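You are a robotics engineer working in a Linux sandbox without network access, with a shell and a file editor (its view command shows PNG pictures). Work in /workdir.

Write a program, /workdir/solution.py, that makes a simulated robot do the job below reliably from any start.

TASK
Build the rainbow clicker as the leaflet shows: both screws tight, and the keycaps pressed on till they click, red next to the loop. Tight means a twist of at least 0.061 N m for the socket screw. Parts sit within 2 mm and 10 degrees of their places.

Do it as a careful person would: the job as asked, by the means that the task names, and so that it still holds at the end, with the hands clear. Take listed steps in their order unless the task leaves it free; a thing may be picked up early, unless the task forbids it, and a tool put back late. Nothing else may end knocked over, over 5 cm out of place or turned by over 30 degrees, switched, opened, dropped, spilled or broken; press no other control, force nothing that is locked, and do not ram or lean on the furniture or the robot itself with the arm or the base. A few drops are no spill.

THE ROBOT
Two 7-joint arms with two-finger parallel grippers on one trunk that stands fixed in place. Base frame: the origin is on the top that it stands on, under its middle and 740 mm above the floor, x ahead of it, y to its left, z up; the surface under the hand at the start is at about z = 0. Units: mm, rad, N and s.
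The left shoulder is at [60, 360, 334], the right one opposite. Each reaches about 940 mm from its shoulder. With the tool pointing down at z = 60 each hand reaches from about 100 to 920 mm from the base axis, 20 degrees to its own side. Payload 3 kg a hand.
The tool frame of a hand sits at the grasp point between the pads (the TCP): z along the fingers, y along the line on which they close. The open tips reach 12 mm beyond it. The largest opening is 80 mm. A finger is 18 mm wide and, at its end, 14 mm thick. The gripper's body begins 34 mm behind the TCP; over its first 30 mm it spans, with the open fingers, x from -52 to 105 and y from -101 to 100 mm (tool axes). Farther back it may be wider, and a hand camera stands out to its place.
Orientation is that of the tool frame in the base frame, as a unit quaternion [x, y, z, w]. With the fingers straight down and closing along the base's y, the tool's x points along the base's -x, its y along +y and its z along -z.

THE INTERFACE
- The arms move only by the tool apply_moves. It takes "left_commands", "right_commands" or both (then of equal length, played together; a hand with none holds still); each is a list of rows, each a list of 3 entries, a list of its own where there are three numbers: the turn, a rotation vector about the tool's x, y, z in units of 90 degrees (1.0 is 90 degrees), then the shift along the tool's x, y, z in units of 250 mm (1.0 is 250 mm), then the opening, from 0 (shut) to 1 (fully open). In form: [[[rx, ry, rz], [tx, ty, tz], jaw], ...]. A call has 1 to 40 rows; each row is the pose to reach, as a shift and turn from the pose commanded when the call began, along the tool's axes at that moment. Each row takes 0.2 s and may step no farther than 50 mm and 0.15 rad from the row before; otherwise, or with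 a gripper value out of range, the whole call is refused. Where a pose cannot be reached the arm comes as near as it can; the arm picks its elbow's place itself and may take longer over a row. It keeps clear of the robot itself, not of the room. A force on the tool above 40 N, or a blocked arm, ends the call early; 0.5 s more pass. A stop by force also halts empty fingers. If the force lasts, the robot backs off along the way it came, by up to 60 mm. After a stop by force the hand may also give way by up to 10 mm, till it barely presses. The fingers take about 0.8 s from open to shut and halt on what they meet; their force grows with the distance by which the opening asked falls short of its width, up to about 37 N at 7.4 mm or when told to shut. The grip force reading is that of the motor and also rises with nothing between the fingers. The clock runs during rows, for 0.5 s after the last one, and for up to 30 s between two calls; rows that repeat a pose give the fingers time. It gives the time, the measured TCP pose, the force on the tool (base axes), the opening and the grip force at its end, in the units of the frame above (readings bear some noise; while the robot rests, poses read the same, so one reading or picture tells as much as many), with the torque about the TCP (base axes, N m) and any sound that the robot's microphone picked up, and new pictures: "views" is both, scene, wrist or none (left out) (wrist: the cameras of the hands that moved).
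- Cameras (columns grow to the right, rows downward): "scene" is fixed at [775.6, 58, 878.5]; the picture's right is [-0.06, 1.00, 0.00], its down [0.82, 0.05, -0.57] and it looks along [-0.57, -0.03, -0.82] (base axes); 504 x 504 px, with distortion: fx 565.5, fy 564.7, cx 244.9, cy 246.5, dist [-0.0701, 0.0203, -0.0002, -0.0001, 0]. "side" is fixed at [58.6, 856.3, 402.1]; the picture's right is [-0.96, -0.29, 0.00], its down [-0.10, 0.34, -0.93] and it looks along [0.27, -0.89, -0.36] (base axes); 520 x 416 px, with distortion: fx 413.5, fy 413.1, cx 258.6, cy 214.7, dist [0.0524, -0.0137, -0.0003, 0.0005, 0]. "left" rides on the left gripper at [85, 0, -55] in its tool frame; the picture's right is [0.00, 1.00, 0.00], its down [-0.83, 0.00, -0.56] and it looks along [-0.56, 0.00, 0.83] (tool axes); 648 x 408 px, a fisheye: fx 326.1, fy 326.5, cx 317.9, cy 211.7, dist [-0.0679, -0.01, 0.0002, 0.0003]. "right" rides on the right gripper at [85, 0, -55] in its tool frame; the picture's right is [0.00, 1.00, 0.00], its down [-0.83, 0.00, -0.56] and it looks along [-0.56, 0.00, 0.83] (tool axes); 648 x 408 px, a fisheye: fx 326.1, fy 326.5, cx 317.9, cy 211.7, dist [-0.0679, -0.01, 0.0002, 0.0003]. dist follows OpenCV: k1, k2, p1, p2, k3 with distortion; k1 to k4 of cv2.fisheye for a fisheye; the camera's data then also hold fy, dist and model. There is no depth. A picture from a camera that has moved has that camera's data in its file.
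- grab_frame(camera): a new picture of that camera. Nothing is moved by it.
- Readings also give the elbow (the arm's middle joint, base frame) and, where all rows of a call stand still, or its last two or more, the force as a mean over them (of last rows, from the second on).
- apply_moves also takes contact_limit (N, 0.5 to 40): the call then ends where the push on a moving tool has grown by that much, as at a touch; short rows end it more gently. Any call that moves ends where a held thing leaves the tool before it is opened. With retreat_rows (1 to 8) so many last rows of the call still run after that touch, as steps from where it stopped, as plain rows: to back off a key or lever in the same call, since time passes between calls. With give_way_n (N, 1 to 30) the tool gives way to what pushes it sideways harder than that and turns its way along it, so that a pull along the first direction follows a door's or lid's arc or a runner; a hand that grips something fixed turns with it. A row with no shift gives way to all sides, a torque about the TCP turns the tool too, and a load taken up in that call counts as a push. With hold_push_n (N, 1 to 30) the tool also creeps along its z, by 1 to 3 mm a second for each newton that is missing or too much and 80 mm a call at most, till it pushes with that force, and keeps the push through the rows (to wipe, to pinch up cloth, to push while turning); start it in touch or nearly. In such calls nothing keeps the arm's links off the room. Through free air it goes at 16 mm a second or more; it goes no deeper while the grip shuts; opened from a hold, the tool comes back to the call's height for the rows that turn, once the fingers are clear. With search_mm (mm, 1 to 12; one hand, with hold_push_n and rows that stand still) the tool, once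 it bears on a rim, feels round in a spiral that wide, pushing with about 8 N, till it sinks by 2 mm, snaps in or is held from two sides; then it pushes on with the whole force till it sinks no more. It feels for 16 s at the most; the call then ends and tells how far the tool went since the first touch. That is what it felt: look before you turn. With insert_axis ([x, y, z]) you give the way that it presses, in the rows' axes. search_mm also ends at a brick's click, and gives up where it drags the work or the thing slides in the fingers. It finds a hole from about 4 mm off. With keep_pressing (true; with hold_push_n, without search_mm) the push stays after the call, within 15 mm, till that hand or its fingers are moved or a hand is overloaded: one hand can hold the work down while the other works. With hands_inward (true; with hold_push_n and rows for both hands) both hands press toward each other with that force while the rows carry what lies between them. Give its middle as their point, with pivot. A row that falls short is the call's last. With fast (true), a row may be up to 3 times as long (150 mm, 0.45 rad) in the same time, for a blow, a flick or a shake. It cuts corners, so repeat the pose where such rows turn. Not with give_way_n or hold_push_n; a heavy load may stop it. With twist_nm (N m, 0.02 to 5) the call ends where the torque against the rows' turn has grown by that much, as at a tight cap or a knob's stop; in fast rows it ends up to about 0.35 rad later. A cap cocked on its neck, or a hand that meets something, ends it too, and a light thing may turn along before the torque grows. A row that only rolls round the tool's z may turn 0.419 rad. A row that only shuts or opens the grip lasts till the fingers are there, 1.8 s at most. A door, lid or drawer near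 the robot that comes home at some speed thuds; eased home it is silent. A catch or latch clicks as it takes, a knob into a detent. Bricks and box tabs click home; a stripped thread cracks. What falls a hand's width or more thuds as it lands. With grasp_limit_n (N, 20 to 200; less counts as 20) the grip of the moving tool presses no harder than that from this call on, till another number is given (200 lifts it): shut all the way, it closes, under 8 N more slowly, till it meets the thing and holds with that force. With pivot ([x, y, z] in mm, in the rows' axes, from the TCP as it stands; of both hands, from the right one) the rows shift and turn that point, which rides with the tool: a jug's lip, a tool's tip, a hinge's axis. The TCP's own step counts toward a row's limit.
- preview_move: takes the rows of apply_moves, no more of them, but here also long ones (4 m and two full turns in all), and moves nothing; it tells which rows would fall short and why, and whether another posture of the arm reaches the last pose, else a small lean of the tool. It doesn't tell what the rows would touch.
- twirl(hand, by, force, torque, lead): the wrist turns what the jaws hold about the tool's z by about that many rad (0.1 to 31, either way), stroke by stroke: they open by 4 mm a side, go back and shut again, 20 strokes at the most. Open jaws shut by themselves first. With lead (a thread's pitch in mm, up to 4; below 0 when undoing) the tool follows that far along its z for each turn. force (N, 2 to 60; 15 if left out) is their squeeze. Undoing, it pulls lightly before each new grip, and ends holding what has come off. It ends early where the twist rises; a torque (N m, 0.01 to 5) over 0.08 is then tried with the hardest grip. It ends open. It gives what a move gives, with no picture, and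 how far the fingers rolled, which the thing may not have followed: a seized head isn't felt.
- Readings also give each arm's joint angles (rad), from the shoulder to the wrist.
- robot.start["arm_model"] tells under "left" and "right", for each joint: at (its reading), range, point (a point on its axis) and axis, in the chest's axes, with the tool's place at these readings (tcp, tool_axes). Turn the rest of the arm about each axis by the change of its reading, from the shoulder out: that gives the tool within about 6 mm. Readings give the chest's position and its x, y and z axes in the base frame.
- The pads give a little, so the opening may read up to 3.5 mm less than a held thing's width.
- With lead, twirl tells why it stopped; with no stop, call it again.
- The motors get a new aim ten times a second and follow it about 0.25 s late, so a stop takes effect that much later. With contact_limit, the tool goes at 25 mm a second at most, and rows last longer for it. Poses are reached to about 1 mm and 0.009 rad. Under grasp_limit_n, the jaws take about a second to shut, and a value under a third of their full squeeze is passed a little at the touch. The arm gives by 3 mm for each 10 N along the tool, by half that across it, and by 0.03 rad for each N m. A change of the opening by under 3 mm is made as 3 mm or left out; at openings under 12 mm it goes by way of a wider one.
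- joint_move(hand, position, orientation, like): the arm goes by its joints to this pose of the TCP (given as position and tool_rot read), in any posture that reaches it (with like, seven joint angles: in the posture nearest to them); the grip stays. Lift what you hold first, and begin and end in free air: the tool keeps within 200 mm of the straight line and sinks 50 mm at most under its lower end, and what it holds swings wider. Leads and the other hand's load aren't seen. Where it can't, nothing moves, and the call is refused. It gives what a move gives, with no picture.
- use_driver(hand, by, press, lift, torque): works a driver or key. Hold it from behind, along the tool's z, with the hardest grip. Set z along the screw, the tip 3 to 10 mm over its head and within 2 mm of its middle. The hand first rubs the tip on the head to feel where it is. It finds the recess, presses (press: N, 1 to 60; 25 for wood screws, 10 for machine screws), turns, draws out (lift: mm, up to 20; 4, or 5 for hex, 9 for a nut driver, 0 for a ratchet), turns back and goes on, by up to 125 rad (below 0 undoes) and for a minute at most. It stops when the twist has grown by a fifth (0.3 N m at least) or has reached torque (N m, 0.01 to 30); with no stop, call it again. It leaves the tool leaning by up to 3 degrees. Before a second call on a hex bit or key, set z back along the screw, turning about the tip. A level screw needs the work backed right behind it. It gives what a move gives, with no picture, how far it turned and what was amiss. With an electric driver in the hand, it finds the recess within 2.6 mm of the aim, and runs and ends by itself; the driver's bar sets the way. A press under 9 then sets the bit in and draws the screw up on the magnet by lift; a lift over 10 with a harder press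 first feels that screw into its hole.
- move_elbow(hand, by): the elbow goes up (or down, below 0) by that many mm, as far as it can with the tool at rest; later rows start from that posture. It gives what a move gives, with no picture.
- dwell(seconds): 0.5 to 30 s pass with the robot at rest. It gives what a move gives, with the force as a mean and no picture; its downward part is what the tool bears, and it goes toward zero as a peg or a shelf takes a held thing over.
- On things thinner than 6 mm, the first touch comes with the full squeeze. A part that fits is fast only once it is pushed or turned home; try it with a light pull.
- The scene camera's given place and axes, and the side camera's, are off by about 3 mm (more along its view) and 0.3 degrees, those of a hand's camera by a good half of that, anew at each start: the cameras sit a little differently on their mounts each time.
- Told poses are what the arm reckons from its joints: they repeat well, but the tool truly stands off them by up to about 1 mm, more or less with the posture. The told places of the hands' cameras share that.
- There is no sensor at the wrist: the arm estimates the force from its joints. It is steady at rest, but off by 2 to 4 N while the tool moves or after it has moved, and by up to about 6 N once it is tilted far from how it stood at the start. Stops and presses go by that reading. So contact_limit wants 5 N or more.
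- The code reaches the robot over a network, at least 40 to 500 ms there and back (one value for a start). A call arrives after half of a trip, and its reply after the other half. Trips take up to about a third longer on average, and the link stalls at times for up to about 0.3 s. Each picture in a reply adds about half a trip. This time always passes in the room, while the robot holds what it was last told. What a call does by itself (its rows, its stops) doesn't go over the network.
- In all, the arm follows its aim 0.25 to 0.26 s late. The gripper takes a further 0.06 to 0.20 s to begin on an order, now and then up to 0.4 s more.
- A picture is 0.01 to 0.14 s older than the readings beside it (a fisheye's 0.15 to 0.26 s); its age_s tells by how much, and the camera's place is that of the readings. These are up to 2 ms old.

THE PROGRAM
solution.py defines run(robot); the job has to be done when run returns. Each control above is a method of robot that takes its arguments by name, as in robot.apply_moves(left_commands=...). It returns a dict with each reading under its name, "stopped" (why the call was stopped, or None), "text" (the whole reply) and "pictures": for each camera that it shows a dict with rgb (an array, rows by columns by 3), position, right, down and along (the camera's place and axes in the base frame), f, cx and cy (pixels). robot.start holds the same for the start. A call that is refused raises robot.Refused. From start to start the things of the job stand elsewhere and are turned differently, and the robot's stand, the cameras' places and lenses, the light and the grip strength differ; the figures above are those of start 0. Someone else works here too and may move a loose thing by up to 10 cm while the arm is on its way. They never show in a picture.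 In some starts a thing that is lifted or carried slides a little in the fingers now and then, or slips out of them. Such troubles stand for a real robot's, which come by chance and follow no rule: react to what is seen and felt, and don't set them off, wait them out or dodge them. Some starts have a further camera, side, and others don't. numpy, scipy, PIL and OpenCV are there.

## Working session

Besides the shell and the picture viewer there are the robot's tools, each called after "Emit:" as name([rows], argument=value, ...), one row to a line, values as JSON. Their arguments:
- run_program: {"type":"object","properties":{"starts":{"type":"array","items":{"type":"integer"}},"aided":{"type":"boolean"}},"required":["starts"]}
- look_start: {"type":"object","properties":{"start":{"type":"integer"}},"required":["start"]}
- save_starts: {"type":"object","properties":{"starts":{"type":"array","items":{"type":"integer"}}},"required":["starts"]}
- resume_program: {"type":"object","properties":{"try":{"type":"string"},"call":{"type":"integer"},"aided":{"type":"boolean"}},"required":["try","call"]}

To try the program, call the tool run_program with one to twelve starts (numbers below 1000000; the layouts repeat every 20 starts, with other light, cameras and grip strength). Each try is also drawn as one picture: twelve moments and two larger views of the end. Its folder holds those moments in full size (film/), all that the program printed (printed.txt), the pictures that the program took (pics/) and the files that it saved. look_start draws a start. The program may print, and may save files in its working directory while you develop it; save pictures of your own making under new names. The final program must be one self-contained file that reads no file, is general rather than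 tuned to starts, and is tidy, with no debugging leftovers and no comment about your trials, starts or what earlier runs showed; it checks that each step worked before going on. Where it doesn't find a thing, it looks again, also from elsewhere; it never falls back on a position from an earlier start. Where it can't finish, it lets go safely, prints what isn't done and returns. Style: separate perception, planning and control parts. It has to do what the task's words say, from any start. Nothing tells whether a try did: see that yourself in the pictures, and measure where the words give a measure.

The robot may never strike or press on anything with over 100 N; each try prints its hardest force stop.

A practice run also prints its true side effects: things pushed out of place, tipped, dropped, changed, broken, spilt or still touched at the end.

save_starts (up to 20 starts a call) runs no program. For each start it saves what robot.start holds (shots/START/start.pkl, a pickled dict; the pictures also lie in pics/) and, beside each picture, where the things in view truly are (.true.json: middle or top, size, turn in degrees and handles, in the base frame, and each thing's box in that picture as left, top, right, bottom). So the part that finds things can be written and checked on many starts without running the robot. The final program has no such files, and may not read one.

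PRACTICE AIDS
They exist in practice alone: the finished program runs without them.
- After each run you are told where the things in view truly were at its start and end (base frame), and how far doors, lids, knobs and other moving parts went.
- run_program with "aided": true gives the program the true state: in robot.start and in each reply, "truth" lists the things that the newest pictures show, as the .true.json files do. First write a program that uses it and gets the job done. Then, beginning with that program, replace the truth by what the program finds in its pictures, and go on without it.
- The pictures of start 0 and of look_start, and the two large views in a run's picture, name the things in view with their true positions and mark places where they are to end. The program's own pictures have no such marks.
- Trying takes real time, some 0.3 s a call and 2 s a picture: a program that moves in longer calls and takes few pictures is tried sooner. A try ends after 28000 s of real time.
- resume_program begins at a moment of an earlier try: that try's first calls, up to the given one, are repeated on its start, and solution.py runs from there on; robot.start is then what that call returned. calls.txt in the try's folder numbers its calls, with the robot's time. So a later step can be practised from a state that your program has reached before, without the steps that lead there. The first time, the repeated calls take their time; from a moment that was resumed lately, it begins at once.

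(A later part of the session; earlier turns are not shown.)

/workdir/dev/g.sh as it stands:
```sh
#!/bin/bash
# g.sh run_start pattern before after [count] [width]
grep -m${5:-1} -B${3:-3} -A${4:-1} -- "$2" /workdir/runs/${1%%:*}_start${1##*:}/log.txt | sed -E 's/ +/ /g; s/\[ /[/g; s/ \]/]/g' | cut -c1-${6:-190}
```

```bash
cd /workdir && cat src/5_handling.py src/8_steps.py
```

```text
# ======================================================================================
# Planning: looks, grasps and where to put things
# ======================================================================================

RELEASE_TILTS = np.array([0, 15, -15, 30, -29, 44]) * DEG
GRASP_TILTS = np.r_[RELEASE_TILTS, np.array([48, 52, 57]) * DEG]


def stroke_angle(sixths):
    """The turn that takes a screw on by so many sixths of a turn, with the play of the key in its socket."""
    return (60 * sixths + 9) * DEG


def spins(kind):
    """The turns about its own axis under which a part stays the same."""
    return [Pose(R=leaning(angle)) for angle in np.linspace(0, 2 * np.pi, kind.faces or 18, endpoint=False)]


def closing_lines(part, wanted=None):
    """Directions along which the fingers can close on a part, each with a cost and the point to close on."""
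    kind, pose, axis = part.kind, part.pose, part.pose.R[:, 2]
    if kind.faces or (wanted is None and abs(axis[2]) > 0.9):
        across = [(pose @ spin).R[:, 1] for spin in spins(kind)]
    else:
        across = np.outer((1, -1), unit(cross(axis, UP if wanted is None else cross(axis, wanted))))
    return [(0, line, pose(kind.waist)) for line in across] + [(30, sign * axis, part.place) for sign in (1, -1)]


def squeezed(kind, held):
    """A part's pose in the hand once the fingers have centred it and turned it square to them."""
    sideways = np.array([0.0, 1.0, 0.0])
    _, line, point = max(closing_lines(Part(kind, held), sideways), key=lambda entry: entry[1] @ sideways)
    return Pose(point * [1, 0, 1], turn(swing(line, sideways))) @ held.shifted(-point)


def landing(kind, tilt):
    """The cost of letting go of a part at a tilt, with the work that then remains, and the tilt it will rest at."""
    rests = kind.rests[kind is DRIVER:]
    fall, rest = min((abs(tilt / DEG - rest), rest) for rest in rests)
    return (1 if kind.faces else 0.4) * (fall + 2 * max(fall - 25, 0) + 120 * rests.index(rest)), rest


def release_costs(kind, axis):
    """For each tilt of the hand, the cost of letting go of a part whose axis lies so in it."""
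    return np.array([landing(kind, np.arccos(np.clip(axis @ (np.sin(tilt), 0, -np.cos(tilt)), -1, 1)))[0]
                     for tilt in RELEASE_TILTS])


def stances(part, skews=(0,)):
    """Tool poses that have a part between the pads, each with the cost of taking it so and laying it down."""
    for cost, line, point in closing_lines(part):
        slope, yaw = np.arcsin(np.clip(line[2], -1, 1)), np.arctan2(-line[0], line[1])
        rolls = np.unique(np.round(np.clip(slope, -0.4, 0.4) * np.array([0, 0.5, 1]), 1))
        for skew, roll, tilt in lattice(skews, rolls, GRASP_TILTS):
            askew = np.hypot(skew, slope - roll)
            if askew < 0.85:
                axes = turn(UP * (yaw + skew)) @ turn([roll, 0, 0]) @ tool_axes(0, tilt)
                on_pad = np.array([-11.5 * tilt, 0, FINGERTIP]) - 10 * np.array([-np.sin(tilt), 0, np.cos(tilt)])
                tool = Pose(point - axes @ on_pad, axes)
                gripped = squeezed(part.kind, tool.inverse @ part.pose).R[:, 2]
                yield (cost + 60 * askew + 100 * max(0, askew - 0.5) + 6 * abs(tilt) + 150 * max(0, tilt - 45 * DEG)
                       + release_costs(part.kind, gripped).min()), tool


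class Handling:
    """Works out the options for seeing, taking and putting down parts."""

    def __init__(self, planner):
        self.planner, self.world = planner, planner.world
        self.failures, self.handicaps = [], dict.fromkeys(HANDS, 0)

    def doubt(self, tool):
        """The extra cost of a tool pose that has failed before."""
        return 30 * sum(norm(tool.p - failed.p) < 10 and (tool.R * failed.R).sum() > 2.85 for failed in self.failures)

    def looks(self, point, earlier=(), but=(), tilts=(15, 30, 45, 0, 60, -15)):
        """Options for seeing a point from close by, and from another side than the earlier views."""
        obstacles = self.world.obstacles(but)
        floors = [box.moved(Pose(UP * LITTER)) for box in self.world.floors]
        room, body = Boxes(floors + self.world.obstacles()), hand_body(80)
        obstacles = [box for box in obstacles if box.distance(point) > 3]
        found = []
        for yaw, tilt, far, aside in lattice(np.arange(0, 360, 30), tilts, [1, 1.4, 2], [0, -45, 45]):
            axes = tool_axes(yaw * DEG, tilt * DEG)
            sight = axes @ np.array([-65, aside, 110]) * far
            pose = Pose(point - sight - axes @ CAMERA_PLACE, axes)
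            apart = min([norm(swing(unit(sight), unit(point - view.camera.p))) for view in earlier], default=1)
            slant = norm(swing(unit(sight), -UP))
            cost = 40 * (far - 1) + 90 * ramp(apart, 0.85, 0.2) + 50 * ramp(slant, 0.6, 1.2) + 5 * slant
            if base_gap(pose, 80) > 4 and room.gap(body, pose, 12) >= 12:
                found.append((cost + self.doubt(pose), pose))
        eyes = np.reshape([pose(CAMERA_PLACE) for _, pose in found], (-1, 3))
        return [Option(cost + 100 * blind, hand, [pose], 80.0) for hand in HANDS
                for (cost, pose), blind in zip(found, self.world.hidden(point, eyes, obstacles))]

    def overviews(self, hand, yaw, tilt):
        """Options for seeing the case and the top plate together."""
        loads = [(part.kind, part.held) for part in self.world.parts if part.held]
        room, body = self.planner.room(hand, litter=LITTER * len(loads)), hand_body(80, *sum(loads, ()))
        for aside, far, along in lattice([0, -0.3, 0.3], [180, 220, 270], [0, -60, 60]):
            axes = tool_axes(yaw + aside, tilt)
            pose = Pose(self.world.kit([along, 45, 16]) - axes @ (CAMERA_PLACE + far * unit([-1.0, 0, 2])), axes)
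            if room.gap(body, pose) > 15:
                yield Option(30 * abs(aside) + 0.2 * far + 0.1 * abs(along), hand, [pose], 80.0)

    def touches(self, point, hands, opening):
        """Options for setting the fingertips down on a point of the clicker."""
        for hand, quarter in itertools.product(hands, range(4)):
            tool = Pose(point + UP * FINGERTIP, tool_axes(self.world.case.yaw + quarter * np.pi / 2))
            yield Option(10 * (quarter % 2), hand, [tool.shifted(UP * 25), tool], opening)

    @staticmethod
    def hover(part, grasp, opening):
        """The pose from which a hand comes down to a grasp, aslant where an arm's base is in the way; or None."""
        back, top = unit(UP - grasp.R[:, 1] * grasp.R[2, 1]), part.pose(part.kind.corners)[:, 2].max()
        for slant in (0, 15, 30):
            above = grasp.shifted(back * (top + 26 - grasp.p[2]) - slant * grasp.R[:, 2])
            if all(base_gap(pose, opening) > 2 for pose in [grasp, *between(grasp, above, reach=6)]):
                return above
        return None

    def approach(self, part, tool, room, rise=0.0):
        """A way down to a grasp, which may be raised by up to `rise`: cost, poses and opening, or None."""
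        across = tool.inverse(part.pose(part.kind.corners))[:, 1]
        span, shut = 2 * np.abs(across).max(), np.ptp(across)
        back = unit(UP - tool.R[:, 1] * tool.R[2, 1])
        least = 0.7 if rise else -0.5
        for play, cost in ((12, 0), (6, 12)):
            if span + play > 80:
                continue
            bodies = [hand_body(round(opening)) for opening in np.linspace(span + play, shut, 3)]
            risen = 0.0
            while risen <= rise:
                grasp = tool.shifted(back * risen)
                gap = min(room.gap(body, grasp, 4) for body in bodies)
                if gap >= least:
                    above = self.hover(part, grasp, span + play)
                    if above and all(room.gap(bodies[0], pose, 1) > 0.5 for pose in between(grasp, above, reach=6)):
                        return cost + 1.5 * risen + 2 * (4 - gap) + self.doubt(grasp), [above, grasp], span + play
                    break
                risen += np.clip(least + 0.05 - gap, 0.3, 3)
        return None

    def final_grasps(self, part, fees):
        """Options for taking a part in a hold in which it is built in. `fees` has the cost of each hand and hold."""
        room = Boxes(self.world.floors + self.world.obstacles([part]))
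        for hold in part.kind.holds:
            tools = [part.pose @ spin @ hold.inverse for spin in spins(part.kind)]
            if not part.kind.faces:
                tools = [min(tools, key=lambda tool: tool.R[2, 2])]
            for cost, *way in filter(None, (self.approach(part, tool, room) for tool in tools)):
                yield from (Option(cost + fees[hand, hold] - min(fees.values()), hand, *way)
                            for hand in HANDS if (hand, hold) in fees)

    def interim_grasps(self, part):
        """Options for taking a part in order to lay it down where it is easier to get, the likeliest first.

        Where there is little room, the part lies toward the pads' edges, or one finger rakes it in.
        """
        room, size = Boxes(self.world.floors + self.world.obstacles([part])), part.kind.width
        shifts = lattice((5.5 + size / 4) * np.array([0, -0.4, 0.4, -0.7, 0.7, -1, 1]), [0, -14, 14, -24, 24], [0])
        extras = 300 / size * (shifts[:, 0] / shifts[:, 0].max()) ** 2 + 2 * np.abs(shifts[:, 1])
        trials = [(cost + extra, tool.shifted(tool.levelled().R @ shift))
                  for cost, tool in stances(part, np.arange(-45, 46, 15) * DEG) for shift, extra in zip(shifts, extras)]
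        for cost, tool in sorted(trials, key=lambda trial: trial[0] + self.doubt(trial[1])):
            way = base_gap(tool) > 0 and self.approach(part, tool, room, rise=9)
            if not way:
                continue
            extra, poses, opening = way
            overhang = np.abs(poses[1].inverse(part.place) - UP * (FINGERTIP - 9))[[0, 2]].max() - 5.5
            taken = Part(part.kind, None, held=squeezed(part.kind, poses[1].inverse @ part.pose))
            for hand in HANDS:
                if overhang < 0.45 * size and next(self.planner.postures(hand, poses), None) is not None:
                    fee = min(self.least_cost(self.homings(hand, taken, 0)), 250) if part.kind is DRIVER else 0
                    yield Option(100 + cost + extra + 12 * max(0, overhang) + fee, hand, poses, opening)

    def least_cost(self, options):
        """The cost, with that of the arm's posture, of the best option that can be reached."""
        least = np.inf
        for option in sorted(options, key=lambda option: option.cost):
            if option.cost < least - 5:
                strains = map(self.planner.chains[option.hand].strain, self.planner.postures(option.hand, option.poses))
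                least = min(least, option.cost + min(strains, default=np.inf))
        return least

    def fees(self, kind, tasks):
        """What a part's task costs, for each hand and hold that can do it."""
        fees = {(hand, hold): self.least_cost(tasks(hand, Part(kind, None, held=hold))) + self.handicaps[hand] + extra
                for hand in HANDS for hold, extra in zip(kind.holds, (0, 50, 55))}
        return {way: fee for way, fee in fees.items() if fee < np.inf}

    def clearings(self, part, count=10):
        """Level free places to lay a part down, each with a cost."""
        places = lattice(np.arange(150, 480, 15), np.arange(-360, 361, 15), [0])
        places[:, 2] = self.world.floor(places)
        radius = norm(part.kind.corners - part.kind.middle, axis=1).max()
        room = Boxes(self.world.obstacles([part])).distances(places + 8 * UP).min(1) - radius
        level = np.ptp(self.world.floor(places[:, None] + ring(min(radius, 40) + 16, 0)), axis=1) < 0.1
        costs = norm((places - [350, 0, 0]) * [0.07, 0.02, 0], axis=1) + 0.4 * np.maximum(0, 45 - room)
        costs[~level | (room < 10)] = np.inf
        for _ in range(count):
            best = costs.argmin()
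            if costs[best] < np.inf:
                yield costs[best], places[best]
                costs[norm(places - places[best], axis=1) < 60] = np.inf

    def releases(self, hand, part, opening, fees):
        """Options for laying a held part down so that a hand can then take it in its final hold."""
        kind, room = part.kind, self.planner.room(hand)
        body, empty = hand_body(opening + 10, kind, part.held), hand_body(opening + 10)
        costs = release_costs(kind, part.held.R[:, 2]) + 6 * np.abs(RELEASE_TILTS)
        for (cost, place), yaw in itertools.product(self.clearings(part), np.arange(0, 360, 30) * DEG):
            onward = {}
            for index in np.argsort(costs)[:3]:
                axes = tool_axes(yaw, RELEASE_TILTS[index]) @ part.held.R
                pose = kind.standing(kind.posed(place, axes), place[2] + 0.7)
                tool = pose @ part.held.inverse
                drop = max(0.0, 1.0 - room.gap(empty, tool, 1))
                poses = [tool.shifted(UP * (drop + 30)), tool.shifted(UP * drop)]
                if drop < 10 and min(room.gap(body, step, 1) for step in between(*poses, reach=10)) > 0.3:
                    rest = landing(kind, pose.tilt)[1]
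                    if rest not in onward:
                        onward[rest] = self.regrasp_cost(kind, pose, rest, place[2], fees)
                    yield Option(cost + costs[index] + 2 * drop + onward[rest] + self.doubt(poses[1]), hand, poses)

    def regrasp_cost(self, kind, pose, rest, floor, fees):
        """What the next grasp will cost once a part let go in this pose has come to rest at a tilt."""
        heading = np.arctan2(pose.R[1, 2], pose.R[0, 2])
        axes = leaning(heading, rest * DEG)
        if rest % 180 == 0:
            axes = turn(swing(pose.R[:, 2], axes[:, 2])) @ pose.R
        part = Part(kind, kind.standing(kind.posed(pose(kind.middle), axes), floor))
        if rest == kind.rests[0]:
            return min(self.least_cost(self.final_grasps(part, fees)), 200)
        room, tools = Boxes(self.world.floors + self.world.obstacles()), list(stances(part))
        least = min(cost for cost, _ in tools)
        ways = [(cost - least, self.approach(part, tool, room, rise=9)) for cost, tool in tools if cost < least + 35]
        options = [Option(2 * extra, hand, *way[1:]) for extra, way in ways if way for hand in HANDS]
        return min(self.least_cost(options), 200)

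    def placings(self, seat, hover, hand, part):
        """Options for bringing a held part to a seat in the case from that high above it."""
        small = [other for kind in STOCK for other in self.world.loose(kind)]
        room, body = self.planner.room(hand, [part, *small]), hand_body(round(part.kind.width + 8))
        for spin in spins(part.kind):
            tool = self.world.case @ seat @ spin @ part.held.inverse
            poses = [tool.shifted(UP * hover), tool]
            gap = min(room.gap(body, pose, 3) for pose in between(*poses, reach=8))
            crosswise = abs(tool.R[:, 1] @ self.world.case.R[:, 0]) * (part.kind.faces == 4)
< truncated lines 250-369 >
..._go(arm)

    def stow(self, arm):
        """Stands the screwdriver in its holder."""
        driver, holder = arm.load, self.world.holder
        option, _ = self.pilot.take(self.handling.homings(arm.hand, driver), "reach the holder")
        view = arm.look()
        self.measure_hold(driver, [view])
        seen = align([view], HOLDER, sweep([view], HOLDER, holder, 9), LEVEL)
        if edge_share([view], HOLDER, seen) > 0.55:
            holder = seen
        home = Pose(holder.p, option.poses[1].R @ driver.held.R)
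        self.feel_in(arm, home.shifted(UP * 10) @ driver.held.inverse, depth=HOLDER_HEIGHT - 6, spread=1.5)
        arm.press(12)
        self.let_go(arm, rise=50)
        driver.pose, driver.flat = home, True

    def let_go(self, arm, rise=28.0):
        part, arm.load = arm.load, None
        part.pose, part.held = arm.pose @ part.held, None
        arm.grip(max(arm.width + 9, 16))
        arm.nudge(UP * rise)
        return part

    def measure_hold(self, part, views):
        """Measures a held part in the last of some views, and rules it out of them all."""
        kind, pose = part.kind, fit_hold(views[-1], part.kind, part.held)
        if pose is None:
            raise BadHold(f"the {kind.name} has slid in the fingers")
        part.held = views[-1].tool.inverse @ pose
        for view in views:
            view.cover(kind.boxes(view.tool @ part.held, 0.5))

    def feel_in(self, arm, tool, depth, spread):
        """Lowers the held part by `depth` into its seat, trying a little aside where it meets the rim."""
        mouth = tool.p[2] + depth
        for offset in spread * PROBES:
            arm.settle(tool.shifted(tool.levelled().R @ offset + UP * (depth + 1.5)))
            for level in sorted({mouth - min(depth, 3), tool.p[2]}, reverse=True):
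                arm.press(arm.pose.p[2] - level + 1)
                if arm.pose.p[2] > level + 1.4:
                    break
            else:
                return
            arm.nudge(UP * (mouth + 2 - arm.pose.p[2]))
        self.handling.failures.append(tool)
        raise Setback(f"the {arm.load.kind.name} does not go in")

    def recover(self, setback):
        """Gets the hands off the table after a setback, and takes note of what they have lost or run into."""
        if isinstance(setback, Bump) and self.loop_side:
            self.handling.failures += self.pilot.latest[:2]
            self.shaken = True
        for arm in self.arms.values():
            if arm.load and arm.width > 2:
                if arm.load.chances > 0 and isinstance(setback, NoWay):
                    self.handling.handicaps[arm.hand] += 100
                arm.load.chances -= 2 if isinstance(setback, (BadHold, NoWay)) else 1
                arm.nudge(UP * 15)
            elif arm.load:
                part = self.let_go(arm, rise=15)
                part.pose = part.kind.standing(part.pose, self.world.floor(part.place))
            elif arm.pose.p[2] < 150:
                if arm.opening == 0:
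                    arm.grip(max(arm.width + 8, 14))
                arm.nudge(UP * 30)


# ======================================================================================
# The job: the steps of the leaflet
# ======================================================================================

# Heights above the top of the case.
SWITCH_SEAT, CAP_SEAT = -5.0, 11.0
LOOSE_SCREW, TIGHT_SCREW = -0.3, -4.5
SOCKET_DEPTH = 3.5
DRIVEN_TIP = TIGHT_SCREW + 16.8 - SOCKET_DEPTH
# The least twist that the arm can tell from its own friction, well above what makes a screw tight (N m).
FIRM_TWIST = 0.25


class Job(Handler):
    """Builds the clicker step by step, checking each step."""

    def measure_case(self, views):
        case = fit_case(views, clicker_shape(self.world.parts, self.world.surface), self.world.case)
        if case is None or apart(case, self.world.case) > 3:
            self.shaken = True
            raise Setback("the case is not where it was")
        self.world.move_case(case)

    def aim(self, arm, tasks, asides=(0,)):
        """Brings the held part over its task and measures both there; gives the tool's poses for the task."""
        part, hold = arm.load, arm.load.held
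        option, _ = self.pilot.take(tasks(arm.hand, part), f"bring the {part.kind.name} to its place")
        seats = [self.world.case.inverse @ pose @ part.held for pose in option.poses[1:]]
        views = []
        for aside in asides:
            if aside:
                arm.move(option.poses[0] @ Pose([0, aside, 0]))
            views.append(arm.look())
        self.measure_hold(part, views)
        if norm(part.held.p - hold.p) > 20:
            raise BadHold(f"the {part.kind.name} has swung in the fingers")
        self.measure_case(views)
        return [self.world.case @ seat @ part.held.inverse for seat in seats]

    def sits(self, views, kind, seat):
        """Whether the views show a part of this kind in a seat."""
        pose = self.world.case @ seat
        if kind is SCREW:
            return any(screw_shows(view, self.world.case, seat) for view in views)
        if kind is TOP_PLATE:
            seen, score = refit(views, kind, pose)
        else:
            shape = Shape(standing_out(kind, BASE, self.world.surface - seat.p[2]), pitch=kind.shape.pitch)
            seen = align(views, shape, pose, LEVEL)
            score = agreement(views, shape, seen)[0]
        return score > 0.7 * kind.convincing and norm(seen.p - pose.p) < 2

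    def confirm(self, part, seat, views):
        """Checks by eye, from up to four sides, that a part sits in a seat, and takes note of it."""
        while not (views and self.sits(views[-1:], part.kind, seat)):
            if len(views) == 4:
                return False
            views.append(self.view(self.handling.looks(part.place, views, [part]), f"the {part.kind.name}"))
        part.seat, part.pose = seat, self.world.case @ seat
        self.note(part.kind, [])
        return True

    def build_in(self, insert, seat, kind):
        """Puts a part in a seat. One that was lost over the seat may sit in it already."""
        for part in self.world.loose(kind):
            over = not part.measured and norm((part.pose.p - self.world.case(seat.p))[:2]) < 8
            if over and self.confirm(part, seat, []):
                return
        arm = insert(kind, seat)
        if not self.confirm(self.let_go(arm), seat, [arm.look()]):
            raise Setback(f"the {kind.name} does not sit in its place")

    def insert_switch(self, kind, seat):
        tasks = partial(self.handling.placings, seat, 28)
        arm = self.fetch(kind, tasks)
        self.feel_in(arm, *self.aim(arm, tasks), depth=5, spread=1.2)
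        return arm

    def insert_plate(self, kind, seat):
        tasks = partial(self.handling.placings, seat, 26)
        arm = self.fetch(kind, tasks)
        tool, = self.aim(arm, tasks, (-45, 45))
        arm.move(tool.shifted(UP * 20))
        self.feel_in(arm, tool, depth=5, spread=1.2)
        return arm

    def insert_screw(self, kind, seat):
        """Sets a screw's tip in its hole in the plate, through which it drops when let go."""
        tasks = partial(self.handling.placings, raised(seat, PLATE_SEAT), 12)
        arm = self.fetch(kind, tasks)
        tool, = self.aim(arm, tasks, (10,))
        arm.move(tool.shifted(UP * 12))
        self.feel_in(arm, tool.shifted(-UP * 3), depth=3, spread=0.7)
        return arm

    def insert_cap(self, kind, seat):
        """Presses a keycap on its stem till it clicks, or till the fingers slide down its sides."""
        tasks = partial(self.handling.placings, seat, 24)
        arm = self.fetch(kind, tasks)
        tool, = self.aim(arm, tasks)
        for offset in PROBES[:5]:
            arm.settle(tool.shifted(tool.levelled().R @ offset + UP * 5))
            arm.load.clicked = arm.press_till_click(4)
            if arm.load.clicked or arm.pose.p[2] < tool.p[2] - 2:
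                return arm
            arm.nudge(UP * 4)
        self.handling.failures.append(tool)
        raise Setback(f"the {kind.name} does not click")

    def measure_tip(self, arm, tool, spot):
        """Sets the driver's tip down on a spot of the plate to feel its height, then measures it there by eye."""
        driver = arm.load
        arm.settle(tool.shifted(spot + UP * 9 - tool(driver.held.p)), tolerance=2)
        for _ in range(3):
            height = arm.pose.p[2]
            arm.press(6.5)
            if height - arm.pose.p[2] < 5:
                break
        driver.held = arm.pose.inverse @ along_sight(arm.pose @ driver.held, arm.pose(CAMERA_PLACE), spot[2])
        arm.nudge(UP * 3.5)
        view = arm.look()
        driver.held = view.tool.inverse @ fit_tip(view, view.tool @ driver.held)
        view.cover(DRIVER.boxes(view.tool @ driver.held, 0.5))
        arm.nudge(UP * 13)
        self.measure_case([view])

    def stroke(self, arm, start, angle):
        """Sets the driver in, turns it and comes back. Gives the tip's height and whether the screw stood firm."""
        tip = arm.load.held.p
        arm.settle(start, tolerance=0.4)
        arm.nudge(-UP * 7, pace=2.5)
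        if start.p[2] - arm.pose.p[2] > 6.6:
            raise Setback("the key misses the screw")
        firm = (arm.spin(tip, strides(0, angle, 0.28), twist_nm=FIRM_TWIST)
                and arm.spin(tip, strides(0, 0.5, 0.1), twist_nm=FIRM_TWIST))
        height = self.world.case.inverse(arm.pose(tip))[2]
        # A key that is wedged in its socket lifts the work with it; a wiggle lets that drop.
        back = [0, 0] + firm * [-0.06, -0.12, -0.18, -0.09, 0, 0.06, 0.12, 0]
        back += list(strides(0, -arm.turned_from(start), 0.42))
        arm.spin(tip, back, rises=np.minimum(3.5 * np.arange(1, len(back) + 1), 7))
        return height, firm

    def tighten(self, x):
        """Turns a screw till it is down and has stood firm against two strokes."""
        tasks = partial(self.handling.strokes, [x, 0, DRIVEN_TIP])
        screw, = [part for part in self.world.seated(SCREW) if part.seat.p[0] == x]
        arm = self.fetch(DRIVER, tasks)
        poses = self.aim(arm, tasks)
        sixths, socket = len(poses) - 1, self.world.case.inverse @ poses[0] @ arm.load.held
        self.measure_tip(arm, poses[0], self.world.case([x - 13 * np.sign(x), 0, PLATE_SEAT]))
        tool = self.world.case @ socket @ arm.load.held.inverse
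        arm.move(tool.shifted(UP * 14))
        lowest, firm, misses = [DRIVEN_TIP + LOOSE_SCREW - TIGHT_SCREW], 0, 0
        while firm < 2:
            start = tool.shifted(0.8 * PROBES[misses % 5] + UP * (lowest[-1] + 5 - DRIVEN_TIP))
            height, stood = self.stroke(arm, start, stroke_angle(sixths))
            misses += height > lowest[-1] + 1.5
            lowest.append(np.clip(height, DRIVEN_TIP, lowest[-1]))
            firm += stood and height < DRIVEN_TIP + 2.5
            if firm < 2 and len(lowest) > 28 // sixths and lowest[-28 // sixths] - lowest[-1] < 0.3:
                self.handling.failures.append(tool)
                raise Setback("the screw does not turn")
        screw.seat = Pose([x, 0, TIGHT_SCREW])
        arm.load.chances = 2
        arm.nudge(UP * 20)

    def return_driver(self):
        if self.loaded:
            self.put_down(self.loaded)
        for _ in range(3):
            driver = self.locate(DRIVER)
            if driver.ready:
                return
            self.shift(driver)
        raise Setback("the screwdriver does not stay in its holder")

    def fit_cap(self, kind):
        """Presses a keycap on; if it has not clicked while it was held, once more with the fingertips."""
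        if not self.world.seated(kind):
            self.build_in(self.insert_cap, Pose([-self.loop_side * POCKETS[CAPS.index(kind)], 0, CAP_SEAT]), kind)
        cap, = self.world.seated(kind)
        if not cap.clicked:
            top = cap.pose(2 * kind.middle)
            option, arm = self.pilot.take(self.handling.touches(top, HANDS, 4.0), f"press the {kind.name}")
            arm.settle(option.poses[1].shifted(UP * 4), tolerance=1)
            cap.clicked = arm.press_till_click(3)
            arm.nudge(UP * 25)
        if not cap.clicked:
            cap.seat, cap.measured, cap.flat = None, True, True
            raise Setback(f"the {kind.name} does not click")

    def steps(self):
        yield "finding the kit", self.learn_table
        for number, x in enumerate(POCKETS, 1):
            yield f"switch {number}", partial(self.build_in, self.insert_switch, Pose([x, 0, SWITCH_SEAT]), SWITCH)
        yield "the top plate", partial(self.build_in, self.insert_plate, Pose(UP * PLATE_SEAT), TOP_PLATE)
        for number, x in enumerate(SCREW_HOLES, 1):
            yield f"screw {number}", partial(self.build_in, self.insert_screw, Pose([x, 0, LOOSE_SCREW]), SCREW)
        for number, x in enumerate(SCREW_HOLES, 1):
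            yield f"tightening screw {number}", partial(self.tighten, x)
        yield "putting the screwdriver back", self.return_driver
        for kind in CAPS:
            yield f"the {kind.name}", partial(self.fit_cap, kind)
        yield "checking that the screwdriver still stands", self.return_driver

    def attempt(self, step, patience=14):
        """Does a step, trying anew after each setback as long as the patience lasts."""
        if self.handling:
            self.handling.handicaps = dict.fromkeys(HANDS, 0)
        while True:
            try:
                if self.shaken:
                    self.find_case_again()
                return step()
            except Setback as setback:
                self.recover(setback)
                patience -= setback.weight
                if patience <= 0:
                    raise

    def withdraw(self):
        """Puts down whatever is still held and takes the hands clear."""
        if self.loaded:
            self.put_down(self.loaded)
        if self.pilot:
            self.pilot.park()

    def abandon(self):
        """Lowers whatever is still held till it touches something, and lets go of it there."""
        arm = self.loaded
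        if arm:
            lowest = min(arm.lowest, (arm.pose @ arm.load.held)(arm.load.kind.corners)[:, 2].min())
            arm.nudge(UP * (self.world.table - lowest), pace=15, contact_limit=7)
            self.let_go(arm, rise=80)

    def build(self):
        steps = list(self.steps())
        try:
            while steps:
                self.attempt(steps[0][1])
                steps.pop(0)
            print("The clicker is built.")
        except Setback as setback:
            print(f"Gave up: {setback}. Not done: {', '.join(name for name, _ in steps)}.")
        try:
            self.shaken = False
            self.attempt(self.withdraw, patience=6)
        except Setback as setback:
            print(f"The hands are not parked: {setback}.")
            self.abandon()


def run(robot):
    Job(robot).build()
```

```bash
cd /workdir && sed -n 245,272p src/5_handling.py; sed -n 1,100p src/8_steps.py
```

```text
        for spin in spins(part.kind):
            tool = self.world.case @ seat @ spin @ part.held.inverse
            poses = [tool.shifted(UP * hover), tool]
            gap = min(room.gap(body, pose, 3) for pose in between(*poses, reach=8))
            crosswise = abs(tool.R[:, 1] @ self.world.case.R[:, 0]) * (part.kind.faces == 4)
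            if gap > -0.6:
                yield Option(25 * crosswise - 3 * gap + self.doubt(tool), hand, poses)

    def homings(self, hand, part, fuss=100):
        """Options for putting the held plate or screwdriver back. It costs `fuss` more if not turned as it was."""
        home, hover = self.world.kit @ Pose(PLATE_REST), 30
        if part.kind is DRIVER:
            home, hover = self.world.holder, HOLDER_HEIGHT + 26
        for option in self.placings(self.world.case.inverse @ home, hover, hand, part):
            option.cost += fuss * (norm(home.twist_to(option.poses[1] @ part.held)[3:]) > 0.1)
            yield option

    def strokes(self, socket, hand, driver):
        """Options for turning a screw: down into its socket, then round clockwise as far as the wrist allows."""
        room, body = self.planner.room(hand, self.world.loose(DRIVER)), hand_body(round(DRIVER.width))
        tip = self.world.case(socket)
        for yaw, steps in lattice(np.arange(0, 360, 15) * DEG, [4, 3, 2, 1]):
            angles = np.linspace(0, stroke_angle(steps), int(steps) + 1)
            poses = [Pose(tip, leaning(yaw - angle)) @ driver.held.inverse for angle in angles]
            if all(base_gap(pose) > 2 and room.gap(body, pose) > 15 for pose in self.planner.onward(poses)):
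                yield Option(130 / steps + self.doubt(poses[0]), hand, [poses[0].shifted(UP * 26)] + poses)


# ======================================================================================
# The job: taking parts and putting them down
# ======================================================================================

# Where to try, in this order, round a place at which something does not go in.
PROBES = np.vstack([np.zeros(3), ring(1, 0, 4)[[0, 2, 1, 3]], ring(2, 0, 2), square(2, 0)])


class Handler(Scout):
    """Takes parts, measures how they sit in the fingers, and puts them down."""

    def __init__(self, robot):
        super().__init__(robot)
        self.fees = {}

    @property
    def loaded(self):
        """The arm that holds a part, if any."""
        return next((arm for arm in self.arms.values() if arm.load), None)

    def fetch(self, kind, tasks):
        """Takes a part in the hold that its tasks need, laying it down on the way if it lies badly."""
        self.fees = self.handling.fees(kind, tasks)
        arm = self.loaded
        if arm:
            fee = self.handling.least_cost(tasks(arm.hand, arm.load))
            if arm.load.chances > 0 and fee < min(self.fees.values(), default=np.inf) + 50:
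                return arm
            self.put_down(arm)
        if not self.fees:
            raise NoWay(f"neither hand can bring the {kind.name} to its place")
        for _ in range(5):
            part = self.locate(kind)
            try:
                grasps = self.handling.final_grasps(part, self.fees) if part.ready else []
                option, arm = self.pilot.take(grasps, f"take the {kind.name}", 110 if kind in STOCK else np.inf)
            except NoWay:
                if part.ready and kind not in STOCK:
                    raise
                self.shift(part)
            else:
                self.pick(part, option, arm)
                part.chances = 2
                return arm
        raise Setback(f"cannot get the {kind.name} to lie well")

    def shift(self, part):
        """Takes a part in any hold and puts it down where it lies better."""
        grasps, part.backing = self.handling.interim_grasps(part), 0.7 * part.backing
        for _ in range(4):
            try:
                option, arm = self.pilot.take(list(itertools.islice(grasps, 30)), f"get at the {part.kind.name}")
            except NoWay:
                continue
            self.pick(part, option, arm)
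            return self.put_down(arm)
        raise NoWay(f"cannot get at the {part.kind.name}")

    def pick(self, part, option, arm):
        kind, (above, grasp) = part.kind, option.poses
        view = arm.look()
        seen, score = refit([view], kind, part.pose)
        if view.sees(part.place) and score < 0:
            self.handling.failures.append(grasp)
            raise Setback(f"the {kind.name} is no longer where it was")
        if part.ready and grasp.R[2, 2] < -0.97 and kind not in (SCREW, DRIVER) and score > kind.convincing / 2:
            above, grasp, part.pose = (seen @ part.pose.inverse @ pose for pose in (above, grasp, part.pose))
        arm.move(above)
        arm.settle(grasp)
        if kind is SCREW and part.flat:
            arm.press(2.5)
            part.pose = part.pose.shifted(UP * np.clip(arm.lowest - self.world.floor(part.place), -1.5, 1.5))
            arm.nudge(0.5 * UP)
        arm.grip(0.0)
        part.backing, part.measured, part.flat, part.chances = 2.0, False, False, 0
        if not 2.5 < arm.width < option.opening - 3:
            self.handling.failures.append(grasp)
            part.backing = self.trust(kind, part.place)
            self.dead_ends.append((kind, part.place))
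            raise Setback(f"missed the {kind.name}")
        arm.load, part.held = part, squeezed(kind, arm.pose.inverse @ part.pose)
        arm.move(above, reach=10)

    def put_down(self, arm):
        """Frees a hand: the screwdriver goes back in its holder, the plate on its rest, the others on a free spot."""
        part = arm.load
        if part.kind is DRIVER:
            with suppress(NoWay, BadHold):
                return self.stow(arm)
        if part.kind is TOP_PLATE:
            options = self.handling.homings(arm.hand, part)
        else:
            options = self.handling.releases(arm.hand, part, round(arm.width), self.fees)
        option, _ = self.pilot.take(options, f"lay the {part.kind.name} down")
        arm.settle(option.poses[1].shifted(3 * UP), tolerance=1.5)
        arm.press(4)
        return self.let_go(arm)

    def stow(self, arm):
        """Stands the screwdriver in its holder."""
```

```bash
cd /workdir && cat src/7_job.py
```

```text
# ======================================================================================
# The job: finding things
# ======================================================================================

# Camera places (for the left hand) and tilts from which the whole table is seen.
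SURVEY = [(400, 400, 380, 34), (270, 300, 370, 42), (270, 150, 370, 48), (400, 110, 380, 32)]
# The hand's yaws and tilts for seeing the case from all round.
KIT_LOOKS = np.array([(0, 0), (-80, 10), (0, 40), (90, 0), (170, 10)]) * DEG


class Scout:
    """Takes the cameras round the table and keeps the model of the room up to date."""

    def __init__(self, robot):
        self.arms = {hand: Arm(robot, hand) for hand in HANDS}
        chest = Pose(robot.start["chest position"], turn(turn_vector(np.transpose(robot.start["chest axes"]))))
        self.chains = {hand: Chain(robot.start["arm_model"][hand], chest) for hand in HANDS}
        self.world = self.handling = self.pilot = self.loop_side = None
        self.dead_ends, self.surveys = [], 0
        self.shaken = False  # whether the mat may have slid

    def survey_poses(self, hand):
        """The poses of a survey; each later survey looks from somewhat elsewhere."""
        stray = min(self.surveys, 1) * leaning(2.4 * self.surveys)[:, 0]
        for x, y, z, tilt in SURVEY:
            axes = tool_axes(0.3 * stray[1], tilt * DEG)
            yield Pose([x, y * SIDE[hand], z] + 30 * stray - axes @ CAMERA_PLACE, axes)

    def first_survey(self):
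        for arm in self.arms.values():
            above = raised(arm.pose, 345)
            arm.follow([between(arm.pose, above), between(above, parking(arm.hand))])
        views = []
        for hand in ("left", "right"):
            for pose in self.survey_poses(hand):
                self.arms[hand].move(pose)
                views.append(self.arms[hand].look())
            if hand == "left":
                self.arms[hand].move(parking(hand))
        self.surveys += 1
        return views

    def survey(self):
        views = []
        for hand in sorted(HANDS, key=lambda hand: hand != self.pilot.active):
            for pose in self.survey_poses(hand):
                with suppress(NoWay):
                    views.append(self.view([Option(0, hand, [pose], 80.0)], "the table"))
        self.surveys += 1
        return views

    def view(self, options, what):
        _, arm = self.pilot.take(options, f"see {what}")
        view = arm.look()
        if arm.load:
            view.cover(arm.load.kind.boxes(view.tool @ arm.load.held, 2))
        return view

    def kit_views(self, hand, looks):
        views = []
        for yaw, tilt in looks:
            with suppress(NoWay):
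                views.append(self.view(self.handling.overviews(hand, -SIDE[hand] * yaw, tilt), "the kit"))
        return views

    def fit_kit(self, views, plate, case, height_slack):
        """Measures the kit and the cameras; gives the kit's frame and the top plate's pose."""
        (plate, case), mounts = calibrate(views, [PLATE, case_shape()], [plate, case], height_slack)
        kit = Pose([*case.p[:2], (case.p[2] - CASE_HEIGHT + plate.p[2] - PLATE_REST[2]) / 2], leaning(case.yaw))
        for hand, arm in self.arms.items():
            own = [view for view in views if view.hand == hand]
            arm.mount, arm.gains = mounts[hand], arm.gains * white_balance(own, kit)
            for view in own:
                arm.corrected(view)
        return kit, Pose([*plate.p[:2], kit.p[2] + PLATE_REST[2]], plate.R)

    def furnish(self, world, plate, views, active):
        """Takes up a new model of the room, with the parts that the views show."""
        world.parts = [Part(TOP_PLATE, plate, measured=True, flat=True)]
        planner = Planner(self.chains, world)
        self.world, self.handling, self.pilot = world, Handling(planner), Pilot(self.arms, planner, active)
        for kind in STOCK:
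            self.note(kind, sightings(views, kind, world))

    def feel_case(self, hand):
        """How much higher than it looks a hand feels the top of the case to be."""
        option, arm = self.pilot.take(self.handling.touches(self.world.case.p, [hand], 12.0), "touch the case")
        arm.settle(option.poses[1].shifted(UP * 3), tolerance=1)
        arm.press(6)
        error = arm.lowest - self.world.case.p[2]
        arm.nudge(UP * 25)
        return error

    def learn_table(self):
        views = self.first_survey()
        plate = spot_plate(views, 18)
        if plate is None:
            raise Setback("cannot find the kit")
        plate = search(views, PLATE, [plate], lattice(*[np.arange(-4, 5)] * 2, np.arange(-8, 9, 2)))[0]
        kit, plate = self.fit_kit(views, plate, plate @ Pose(UP * CASE_HEIGHT - PLATE_REST), 50)
        scenery = find_leaflet(views, kit), find_cloths(views, kit)
        self.furnish(World(kit, *scenery), plate, views, "right")
        for hand in ("right", "left"):
            views += self.kit_views(hand, KIT_LOOKS)
        kit, plate = self.fit_kit(views, plate, self.world.case, 50)
        self.world.move_kit(kit)
        self.world.move_case(kit.shifted(UP * CASE_HEIGHT))
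        errors = []
        for hand in ("left", "right"):
            with suppress(NoWay):
                errors.append(self.feel_case(hand))
        rise = UP * np.mean([error for error in errors if abs(error) < 2.8] or [0])
        kit, plate = self.fit_kit(views, plate.shifted(rise), self.world.case.shifted(rise), 0.02)
        self.furnish(World(kit, *scenery), plate, views, self.pilot.active)
        self.loop_side = loop_side(views, self.world.case)

    def find_case_again(self):
        views = self.kit_views(self.pilot.active or "left", KIT_LOOKS[:3])
        case = views and fit_case(views, clicker_shape(self.world.parts, self.world.surface), self.world.case, span=45)
        self.shaken = False
        if not case:
            raise Lost("cannot find the case")
        self.world.move_case(case)

    def trust(self, kind, place):
        """What is left of the trust in a place after the times that no such part was to be had there."""
        return 0.6 ** sum(other is kind and norm(place - at) < 20 for other, at in self.dead_ends)

    def note(self, kind, seen):
        """Takes the likeliest of the sightings and of the known loose parts of a kind as its parts."""
        parts = self.world.loose(kind)
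        for place, backing in seen:
            if all(norm((place - part.place)[:2]) > 14 for part in parts):
                parts.append(Part(kind, kind.posed(place, np.eye(3)), backing * self.trust(kind, place)))
        others = [part for part in self.world.parts if part not in parts]
        missing = STOCK.get(kind, 1) - sum(part.kind is kind for part in others)
        spare = 2 if missing and kind in (SWITCH, SCREW) else 0
        self.world.parts = others + sorted(parts, key=lambda part: -part.backing)[:missing + spare]

    def locate(self, kind):
        """Finds a loose part of a kind and measures how it lies."""
        for attempt in range(4):
            if kind is DRIVER and not self.world.loose(kind):
                self.world.parts.append(Part(kind, self.world.holder, 0.5, flat=True))
            if attempt:
                self.note(kind, sightings(self.survey(), kind, self.world))
            for _ in range(6):
                part = max(self.world.loose(kind), key=lambda part: part.backing, default=None)
                if part and self.examine(part):
                    return part
        raise Lost(f"cannot find the {kind.name}")

    def examine(self, part):
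        """Looks at a part from close by. If it is not there, notes what is to be seen round about."""
        kind, place, views = part.kind, part.place, []
        while len(views) < 4:
            views.append(self.view(self.handling.looks(place, views, [part]), f"the {kind.name}"))
            if len(views) < (2 if kind.faces else 3):
                continue
            (pose, score), flat = refit(views, kind, part.pose) if part.flat else (None, 0), True
            if score > kind.convincing:
                break
            seen = sightings(views[-2:], kind, self.world, place, 140)
            near = [at for at, _ in seen if norm((at - place)[:2]) < 30]
            if near:
                pose, score, flat = fit_part(views, kind, min(near, key=lambda at: norm(at - place)), self.world)
            if not near or score < kind.convincing / 2 or (flat and score > kind.convincing + 0.1):
                break
        if score > kind.convincing:
            part.backing = part.backing if part.measured else max(part.backing, 1.0)
            part.pose, part.flat, part.measured = pose, flat, True
            return True
        self.dead_ends.append((kind, place))
        self.world.parts.remove(part)
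        self.note(kind, [(at, 0.8 * backing) for at, backing in seen if backing > 0.35])
        return False
```

```bash
cd /workdir && dev/g.sh 039:40 "STEP 14" 0 40 1 200; echo; dev/g.sh 039:53 "STEP 13" 0 40 1 200; echo;  dev/g.sh 039:52 "STEP 6" 0 14 1 200
```

```text
1328.6 STEP 14 fit_cap orange keycap real 1662
1332.4 take see the orange keycap right c2 [180.32 -178.62 37.95] y-150.0 t150.0 [0.7 0.1 0.2 2.9 0.3 0.6 0.1] cpu0.4
1335.7 take see the orange keycap right c20 [246.74 -303. 55.01] y180.0 t120.0 [0.4 0.4 -0.2 2.6 0.2 1.2 -0.] cpu0.1
1336.6 fit orange keycap [97, 98] [164.79 -239.07 -7.68] y45.1 t0.0 s0.75 True TRUE [-0.8 0.1 -0.8] y135.0 t0
1351.4 change True 15s
1352.6 take take the orange keycap right c2 [164.79 -239.07 7.32] y45.1 t180.0 [1.3 0.2 -0.1 2.9 2.5 0. 1.1] cpu1.7
1353.5 pick v99 d [1.7 -0.03 -0.] [0. -0. 8.] ag-0.63 es0.04 TRUE [-37. -41.1 -0.8] y129.0 t0
1353.5 SETBACK the orange keycap is no longer where it was v99
1372.0 change True 16s
1374.2 take see the orange keycap right c2 [181.11 -177.68 36.45] y-150.0 t150.0 [0.8 0.1 0.1 2.9 0.3 0.6 0.1] cpu4.2
1377.6 take see the orange keycap right c20 [247.53 -302.07 53.51] y180.0 t120.0 [0.5 0.4 -0.3 2.6 0.3 1.2 -0.1] cpu0.1
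1380.2 take see the orange keycap right c19 [211.53 -279.07 55.01] y180.0 t120.0 [0.5 0.3 -0.2 2.7 0.3 1.2 -0.] cpu0.1
1384.1 take see the orange keycap right c29 [107.11 -190.62 74.56] y-120.0 t135.0 [1. 0.1 0.2 2.9 0.1 1. 0.1] cpu0.2
1385.1 fit orange keycap [102, 103] [129.48 -279.37 -7.68] y40.3 t0.0 s0.74 True TRUE [-0.5 0.4 -0.8] y129.0 t0
1385.1 SETBACK found no way to take the orange keycap v103
1385.1 SETBACK found no way to get at the orange keycap v103
1385.1 SETBACK found no way to get at the orange keycap v103
1385.1 SETBACK found no way to get at the orange keycap v103
1385.1 SETBACK found no way to get at the orange keycap v103
1385.1 SETBACK cannot get at the orange keycap v103
1389.0 take see the orange keycap right c19 [170.85 -207.72 53.51] y-120.0 t120.0 [0.9 0.4 0.1 2.6 -0.1 1.2 0.] cpu0.2
1392.8 take see the orange keycap right c25 [212.22 -342.37 53.51] y180.0 t120.0 [0.4 0.3 -0.3 2.7 0.2 1.1 -0.1] cpu0.0
1393.8 SETBACK found no way to take the orange keycap v105
1393.8 SETBACK found no way to get at the orange keycap v105
1393.8 SETBACK found no way to get at the orange keycap v105
1393.8 SETBACK found no way to get at the orange keycap v105
1393.8 SETBACK found no way to get at the orange keycap v105
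1393.8 SETBACK cannot get at the orange keycap v105
1398.5 take see the orange keycap right c19 [212.3 -279.19 53.51] y180.0 t120.0 [0.5 0.3 -0.2 2.7 0.3 1.2 -0.] cpu0.1
1402.4 take see the orange keycap right c29 [107.88 -190.73 73.06] y-120.0 t135.0 [0.9 0.1 0.3 2.9 0.1 1. 0.1] cpu0.1
1403.4 SETBACK found no way to take the orange keycap v107
1403.4 SETBACK found no way to get at the orange keycap v107
1403.4 SETBACK found no way to get at the orange keycap v107
1403.4 SETBACK found no way to get at the orange keycap v107
1403.4 SETBACK found no way to get at the orange keycap v107
1403.4 SETBACK cannot get at the orange keycap v107
1407.3 take see the orange keycap right c19 [170.9 -207.6 53.51] y-120.0 t120.0 [0.9 0.4 0.1 2.6 -0.1 1.2 0.] cpu0.2
1411.9 take see the orange keycap right c26 [212.26 -342.25 53.51] y180.0 t120.0 [0.4 0.3 -0.3 2.8 0.2 1.1 -0.1] cpu0.0
1412.9 SETBACK found no way to take the orange keycap v109
1412.9 SETBACK found no way to get at the orange keycap v109
1412.9 SETBACK found no way to get at the orange keycap v109

1084.5 STEP 13 fit_cap red keycap real 1365
1087.5 take see the red keycap right c0 [330.41 -199.18 45.8] y-120.0 t150.0 [-0.1 0.3 0.7 2.6 -0.6 0.9 0.1] cpu0.1
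1092.1 take see the red keycap right c25 [302.92 -193. 66.48] y-0.0 t165.0 [-0.1 0.1 0.6 2.9 0.2 0.4 -2.8] cpu0.3
1092.8 fit red keycap [101, 102] [307.9 -236.58 0.17] y10.2 t0.0 s0.88 True TRUE [1.1 0.6 -0.7] y-80.0 t0
1092.8 SETBACK found no way to take the red keycap v102
1132.9 change True 40s
1133.8 take get at the red keycap right c295 [290.78 -256.57 15.87] y115.2 t165.0 [1. 0.4 -0.1 2.7 2.3 -0.3 -0.3] cpu1.5
1134.6 pick v103 d [-0.72 -1.15 -0.] [0. 0. -0.4] ag0.90 es0.89 TRUE [-0.2 0.7 -0.7] y-80.0 t0
1142.0 grip 0.0 [-1.6 -1.2 -0.1] 29.9
1142.0 SETBACK missed the red keycap v103
1156.9 change True 12s
1158.7 take see the red keycap right c0 [307.9 -191.76 44.31] y-90.0 t150.0 [0.7 0.2 -0. 2.7 -0.7 0.7 -0.2] cpu1.4
1162.9 take see the red keycap right c26 [302.81 -191.58 64.98] y-0.0 t165.0 [0.8 0.1 -0.2 2.9 0.4 0.5 -2.9] cpu0.3
1167.5 take see the red keycap right c0 [277.9 -193.76 45.8] y-90.0 t150.0 [0.7 0.2 0.1 2.8 -0.6 0.7 -0.2] cpu0.5
1171.6 take see the red keycap right c41 [309.32 -175.58 102.25] y-0.0 t165.0 [0.6 -0.1 0.1 2.9 0.3 0.6 -2.8] cpu0.9
1172.3 fit red keycap [106, 107] [277.53 -238.22 0.17] y80.2 t0.0 s0.85 True TRUE [1.5 0.2 -0.7] y-98.0 t0
1172.3 SETBACK found no way to take the red keycap v107
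1172.3 SETBACK found no way to get at the red keycap v107
1172.3 SETBACK found no way to get at the red keycap v107
1172.3 SETBACK found no way to get at the red keycap v107
1172.3 SETBACK found no way to get at the red keycap v107
1172.3 SETBACK cannot get at the red keycap v107
1205.4 take see the red keycap right c2 [322.53 -193.4 44.31] y-90.0 t150.0 [0.6 0.2 0.1 2.7 -0.7 0.7 -0.2] cpu0.5
1208.1 take see the red keycap right c24 [232.53 -193.4 44.31] y-90.0 t150.0 [0.6 0.1 0.2 2.9 -0.6 0.6 -0.1] cpu0.8
1208.8 SETBACK found no way to take the red keycap v109
1208.8 SETBACK found no way to get at the red keycap v109
1208.8 SETBACK found no way to get at the red keycap v109
1208.8 SETBACK found no way to get at the red keycap v109
1208.8 SETBACK found no way to get at the red keycap v109
1208.8 SETBACK cannot get at the red keycap v109
1239.9 take see the red keycap right c2 [322.83 -193. 44.31] y-90.0 t150.0 [0.6 0.2 0.1 2.7 -0.7 0.7 -0.2] cpu0.2
1242.3 take see the red keycap right c24 [232.83 -193. 44.31] y-90.0 t150.0 [0.7 0.1 0.2 2.9 -0.6 0.6 -0.1] cpu0.8
1243.1 SETBACK found no way to take the red keycap v111
1243.1 SETBACK found no way to get at the red keycap v111
1243.1 SETBACK found no way to get at the red keycap v111
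1243.1 SETBACK found no way to get at the red keycap v111
1243.1 SETBACK found no way to get at the red keycap v111
1243.1 SETBACK cannot get at the red keycap v111
1273.1 take see the red keycap right c2 [322.86 -192.8 44.31] y-90.0 t150.0 [0.6 0.2 0.1 2.7 -0.7 0.7 -0.2] cpu0.2
1276.5 take see the red keycap right c24 [232.86 -192.8 44.31] y-90.0 t150.0 [0.7 0.1 0.2 2.9 -0.6 0.6 -0.1] cpu0.7
1277.9 SETBACK found no way to take the red keycap v113

 474.0 STEP 6 build_in switch real 463
 474.0 elbow [-0.43 0.62 1.2 2.76 -1.38 0.58 -2.64] [0.21 0.21 0.68 2.84 -0.8 0.18 -3.02]
 490.4 change True 16s
 492.3 take see the switch left c19 [221.65 336.63 54.4] y150.0 t120.0 [0.3 0.3 0. 2.7 -0.2 1.1 -0.] cpu3.5
 499.4 take see the switch left c20 [136.81 481.15 54.4] y-120.0 t120.0 [-0.3 0.4 -0.6 2.8 0.3 1.2 -0.2] cpu0.1
 500.2 fit switch [49, 50] [152.06 363.26 -1.3] y61.6 t0.0 s0.65 True TRUE [-0.1 -0.3 -0.] y152.0 t0
 500.2 SETBACK found no way to take the switch v50
 500.2 SETBACK found no way to get at the switch v50
 500.2 SETBACK found no way to get at the switch v50
 500.2 SETBACK found no way to get at the switch v50
 500.2 SETBACK found no way to get at the switch v50
 500.2 SETBACK cannot get at the switch v50
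 505.3 take see the switch left c19 [193.43 434.91 62.7] y-120.0 t120.0 [-0.2 0.3 -0.5 2.8 0.4 1.2 -0.1] cpu0.2
 511.1 take see the switch left c20 [192.21 267.33 62.7] y150.0 t120.0 [0.5 0.3 0.1 2.7 0. 1.2 0.] cpu0.1
 511.9 SETBACK found no way to take the switch v52
```

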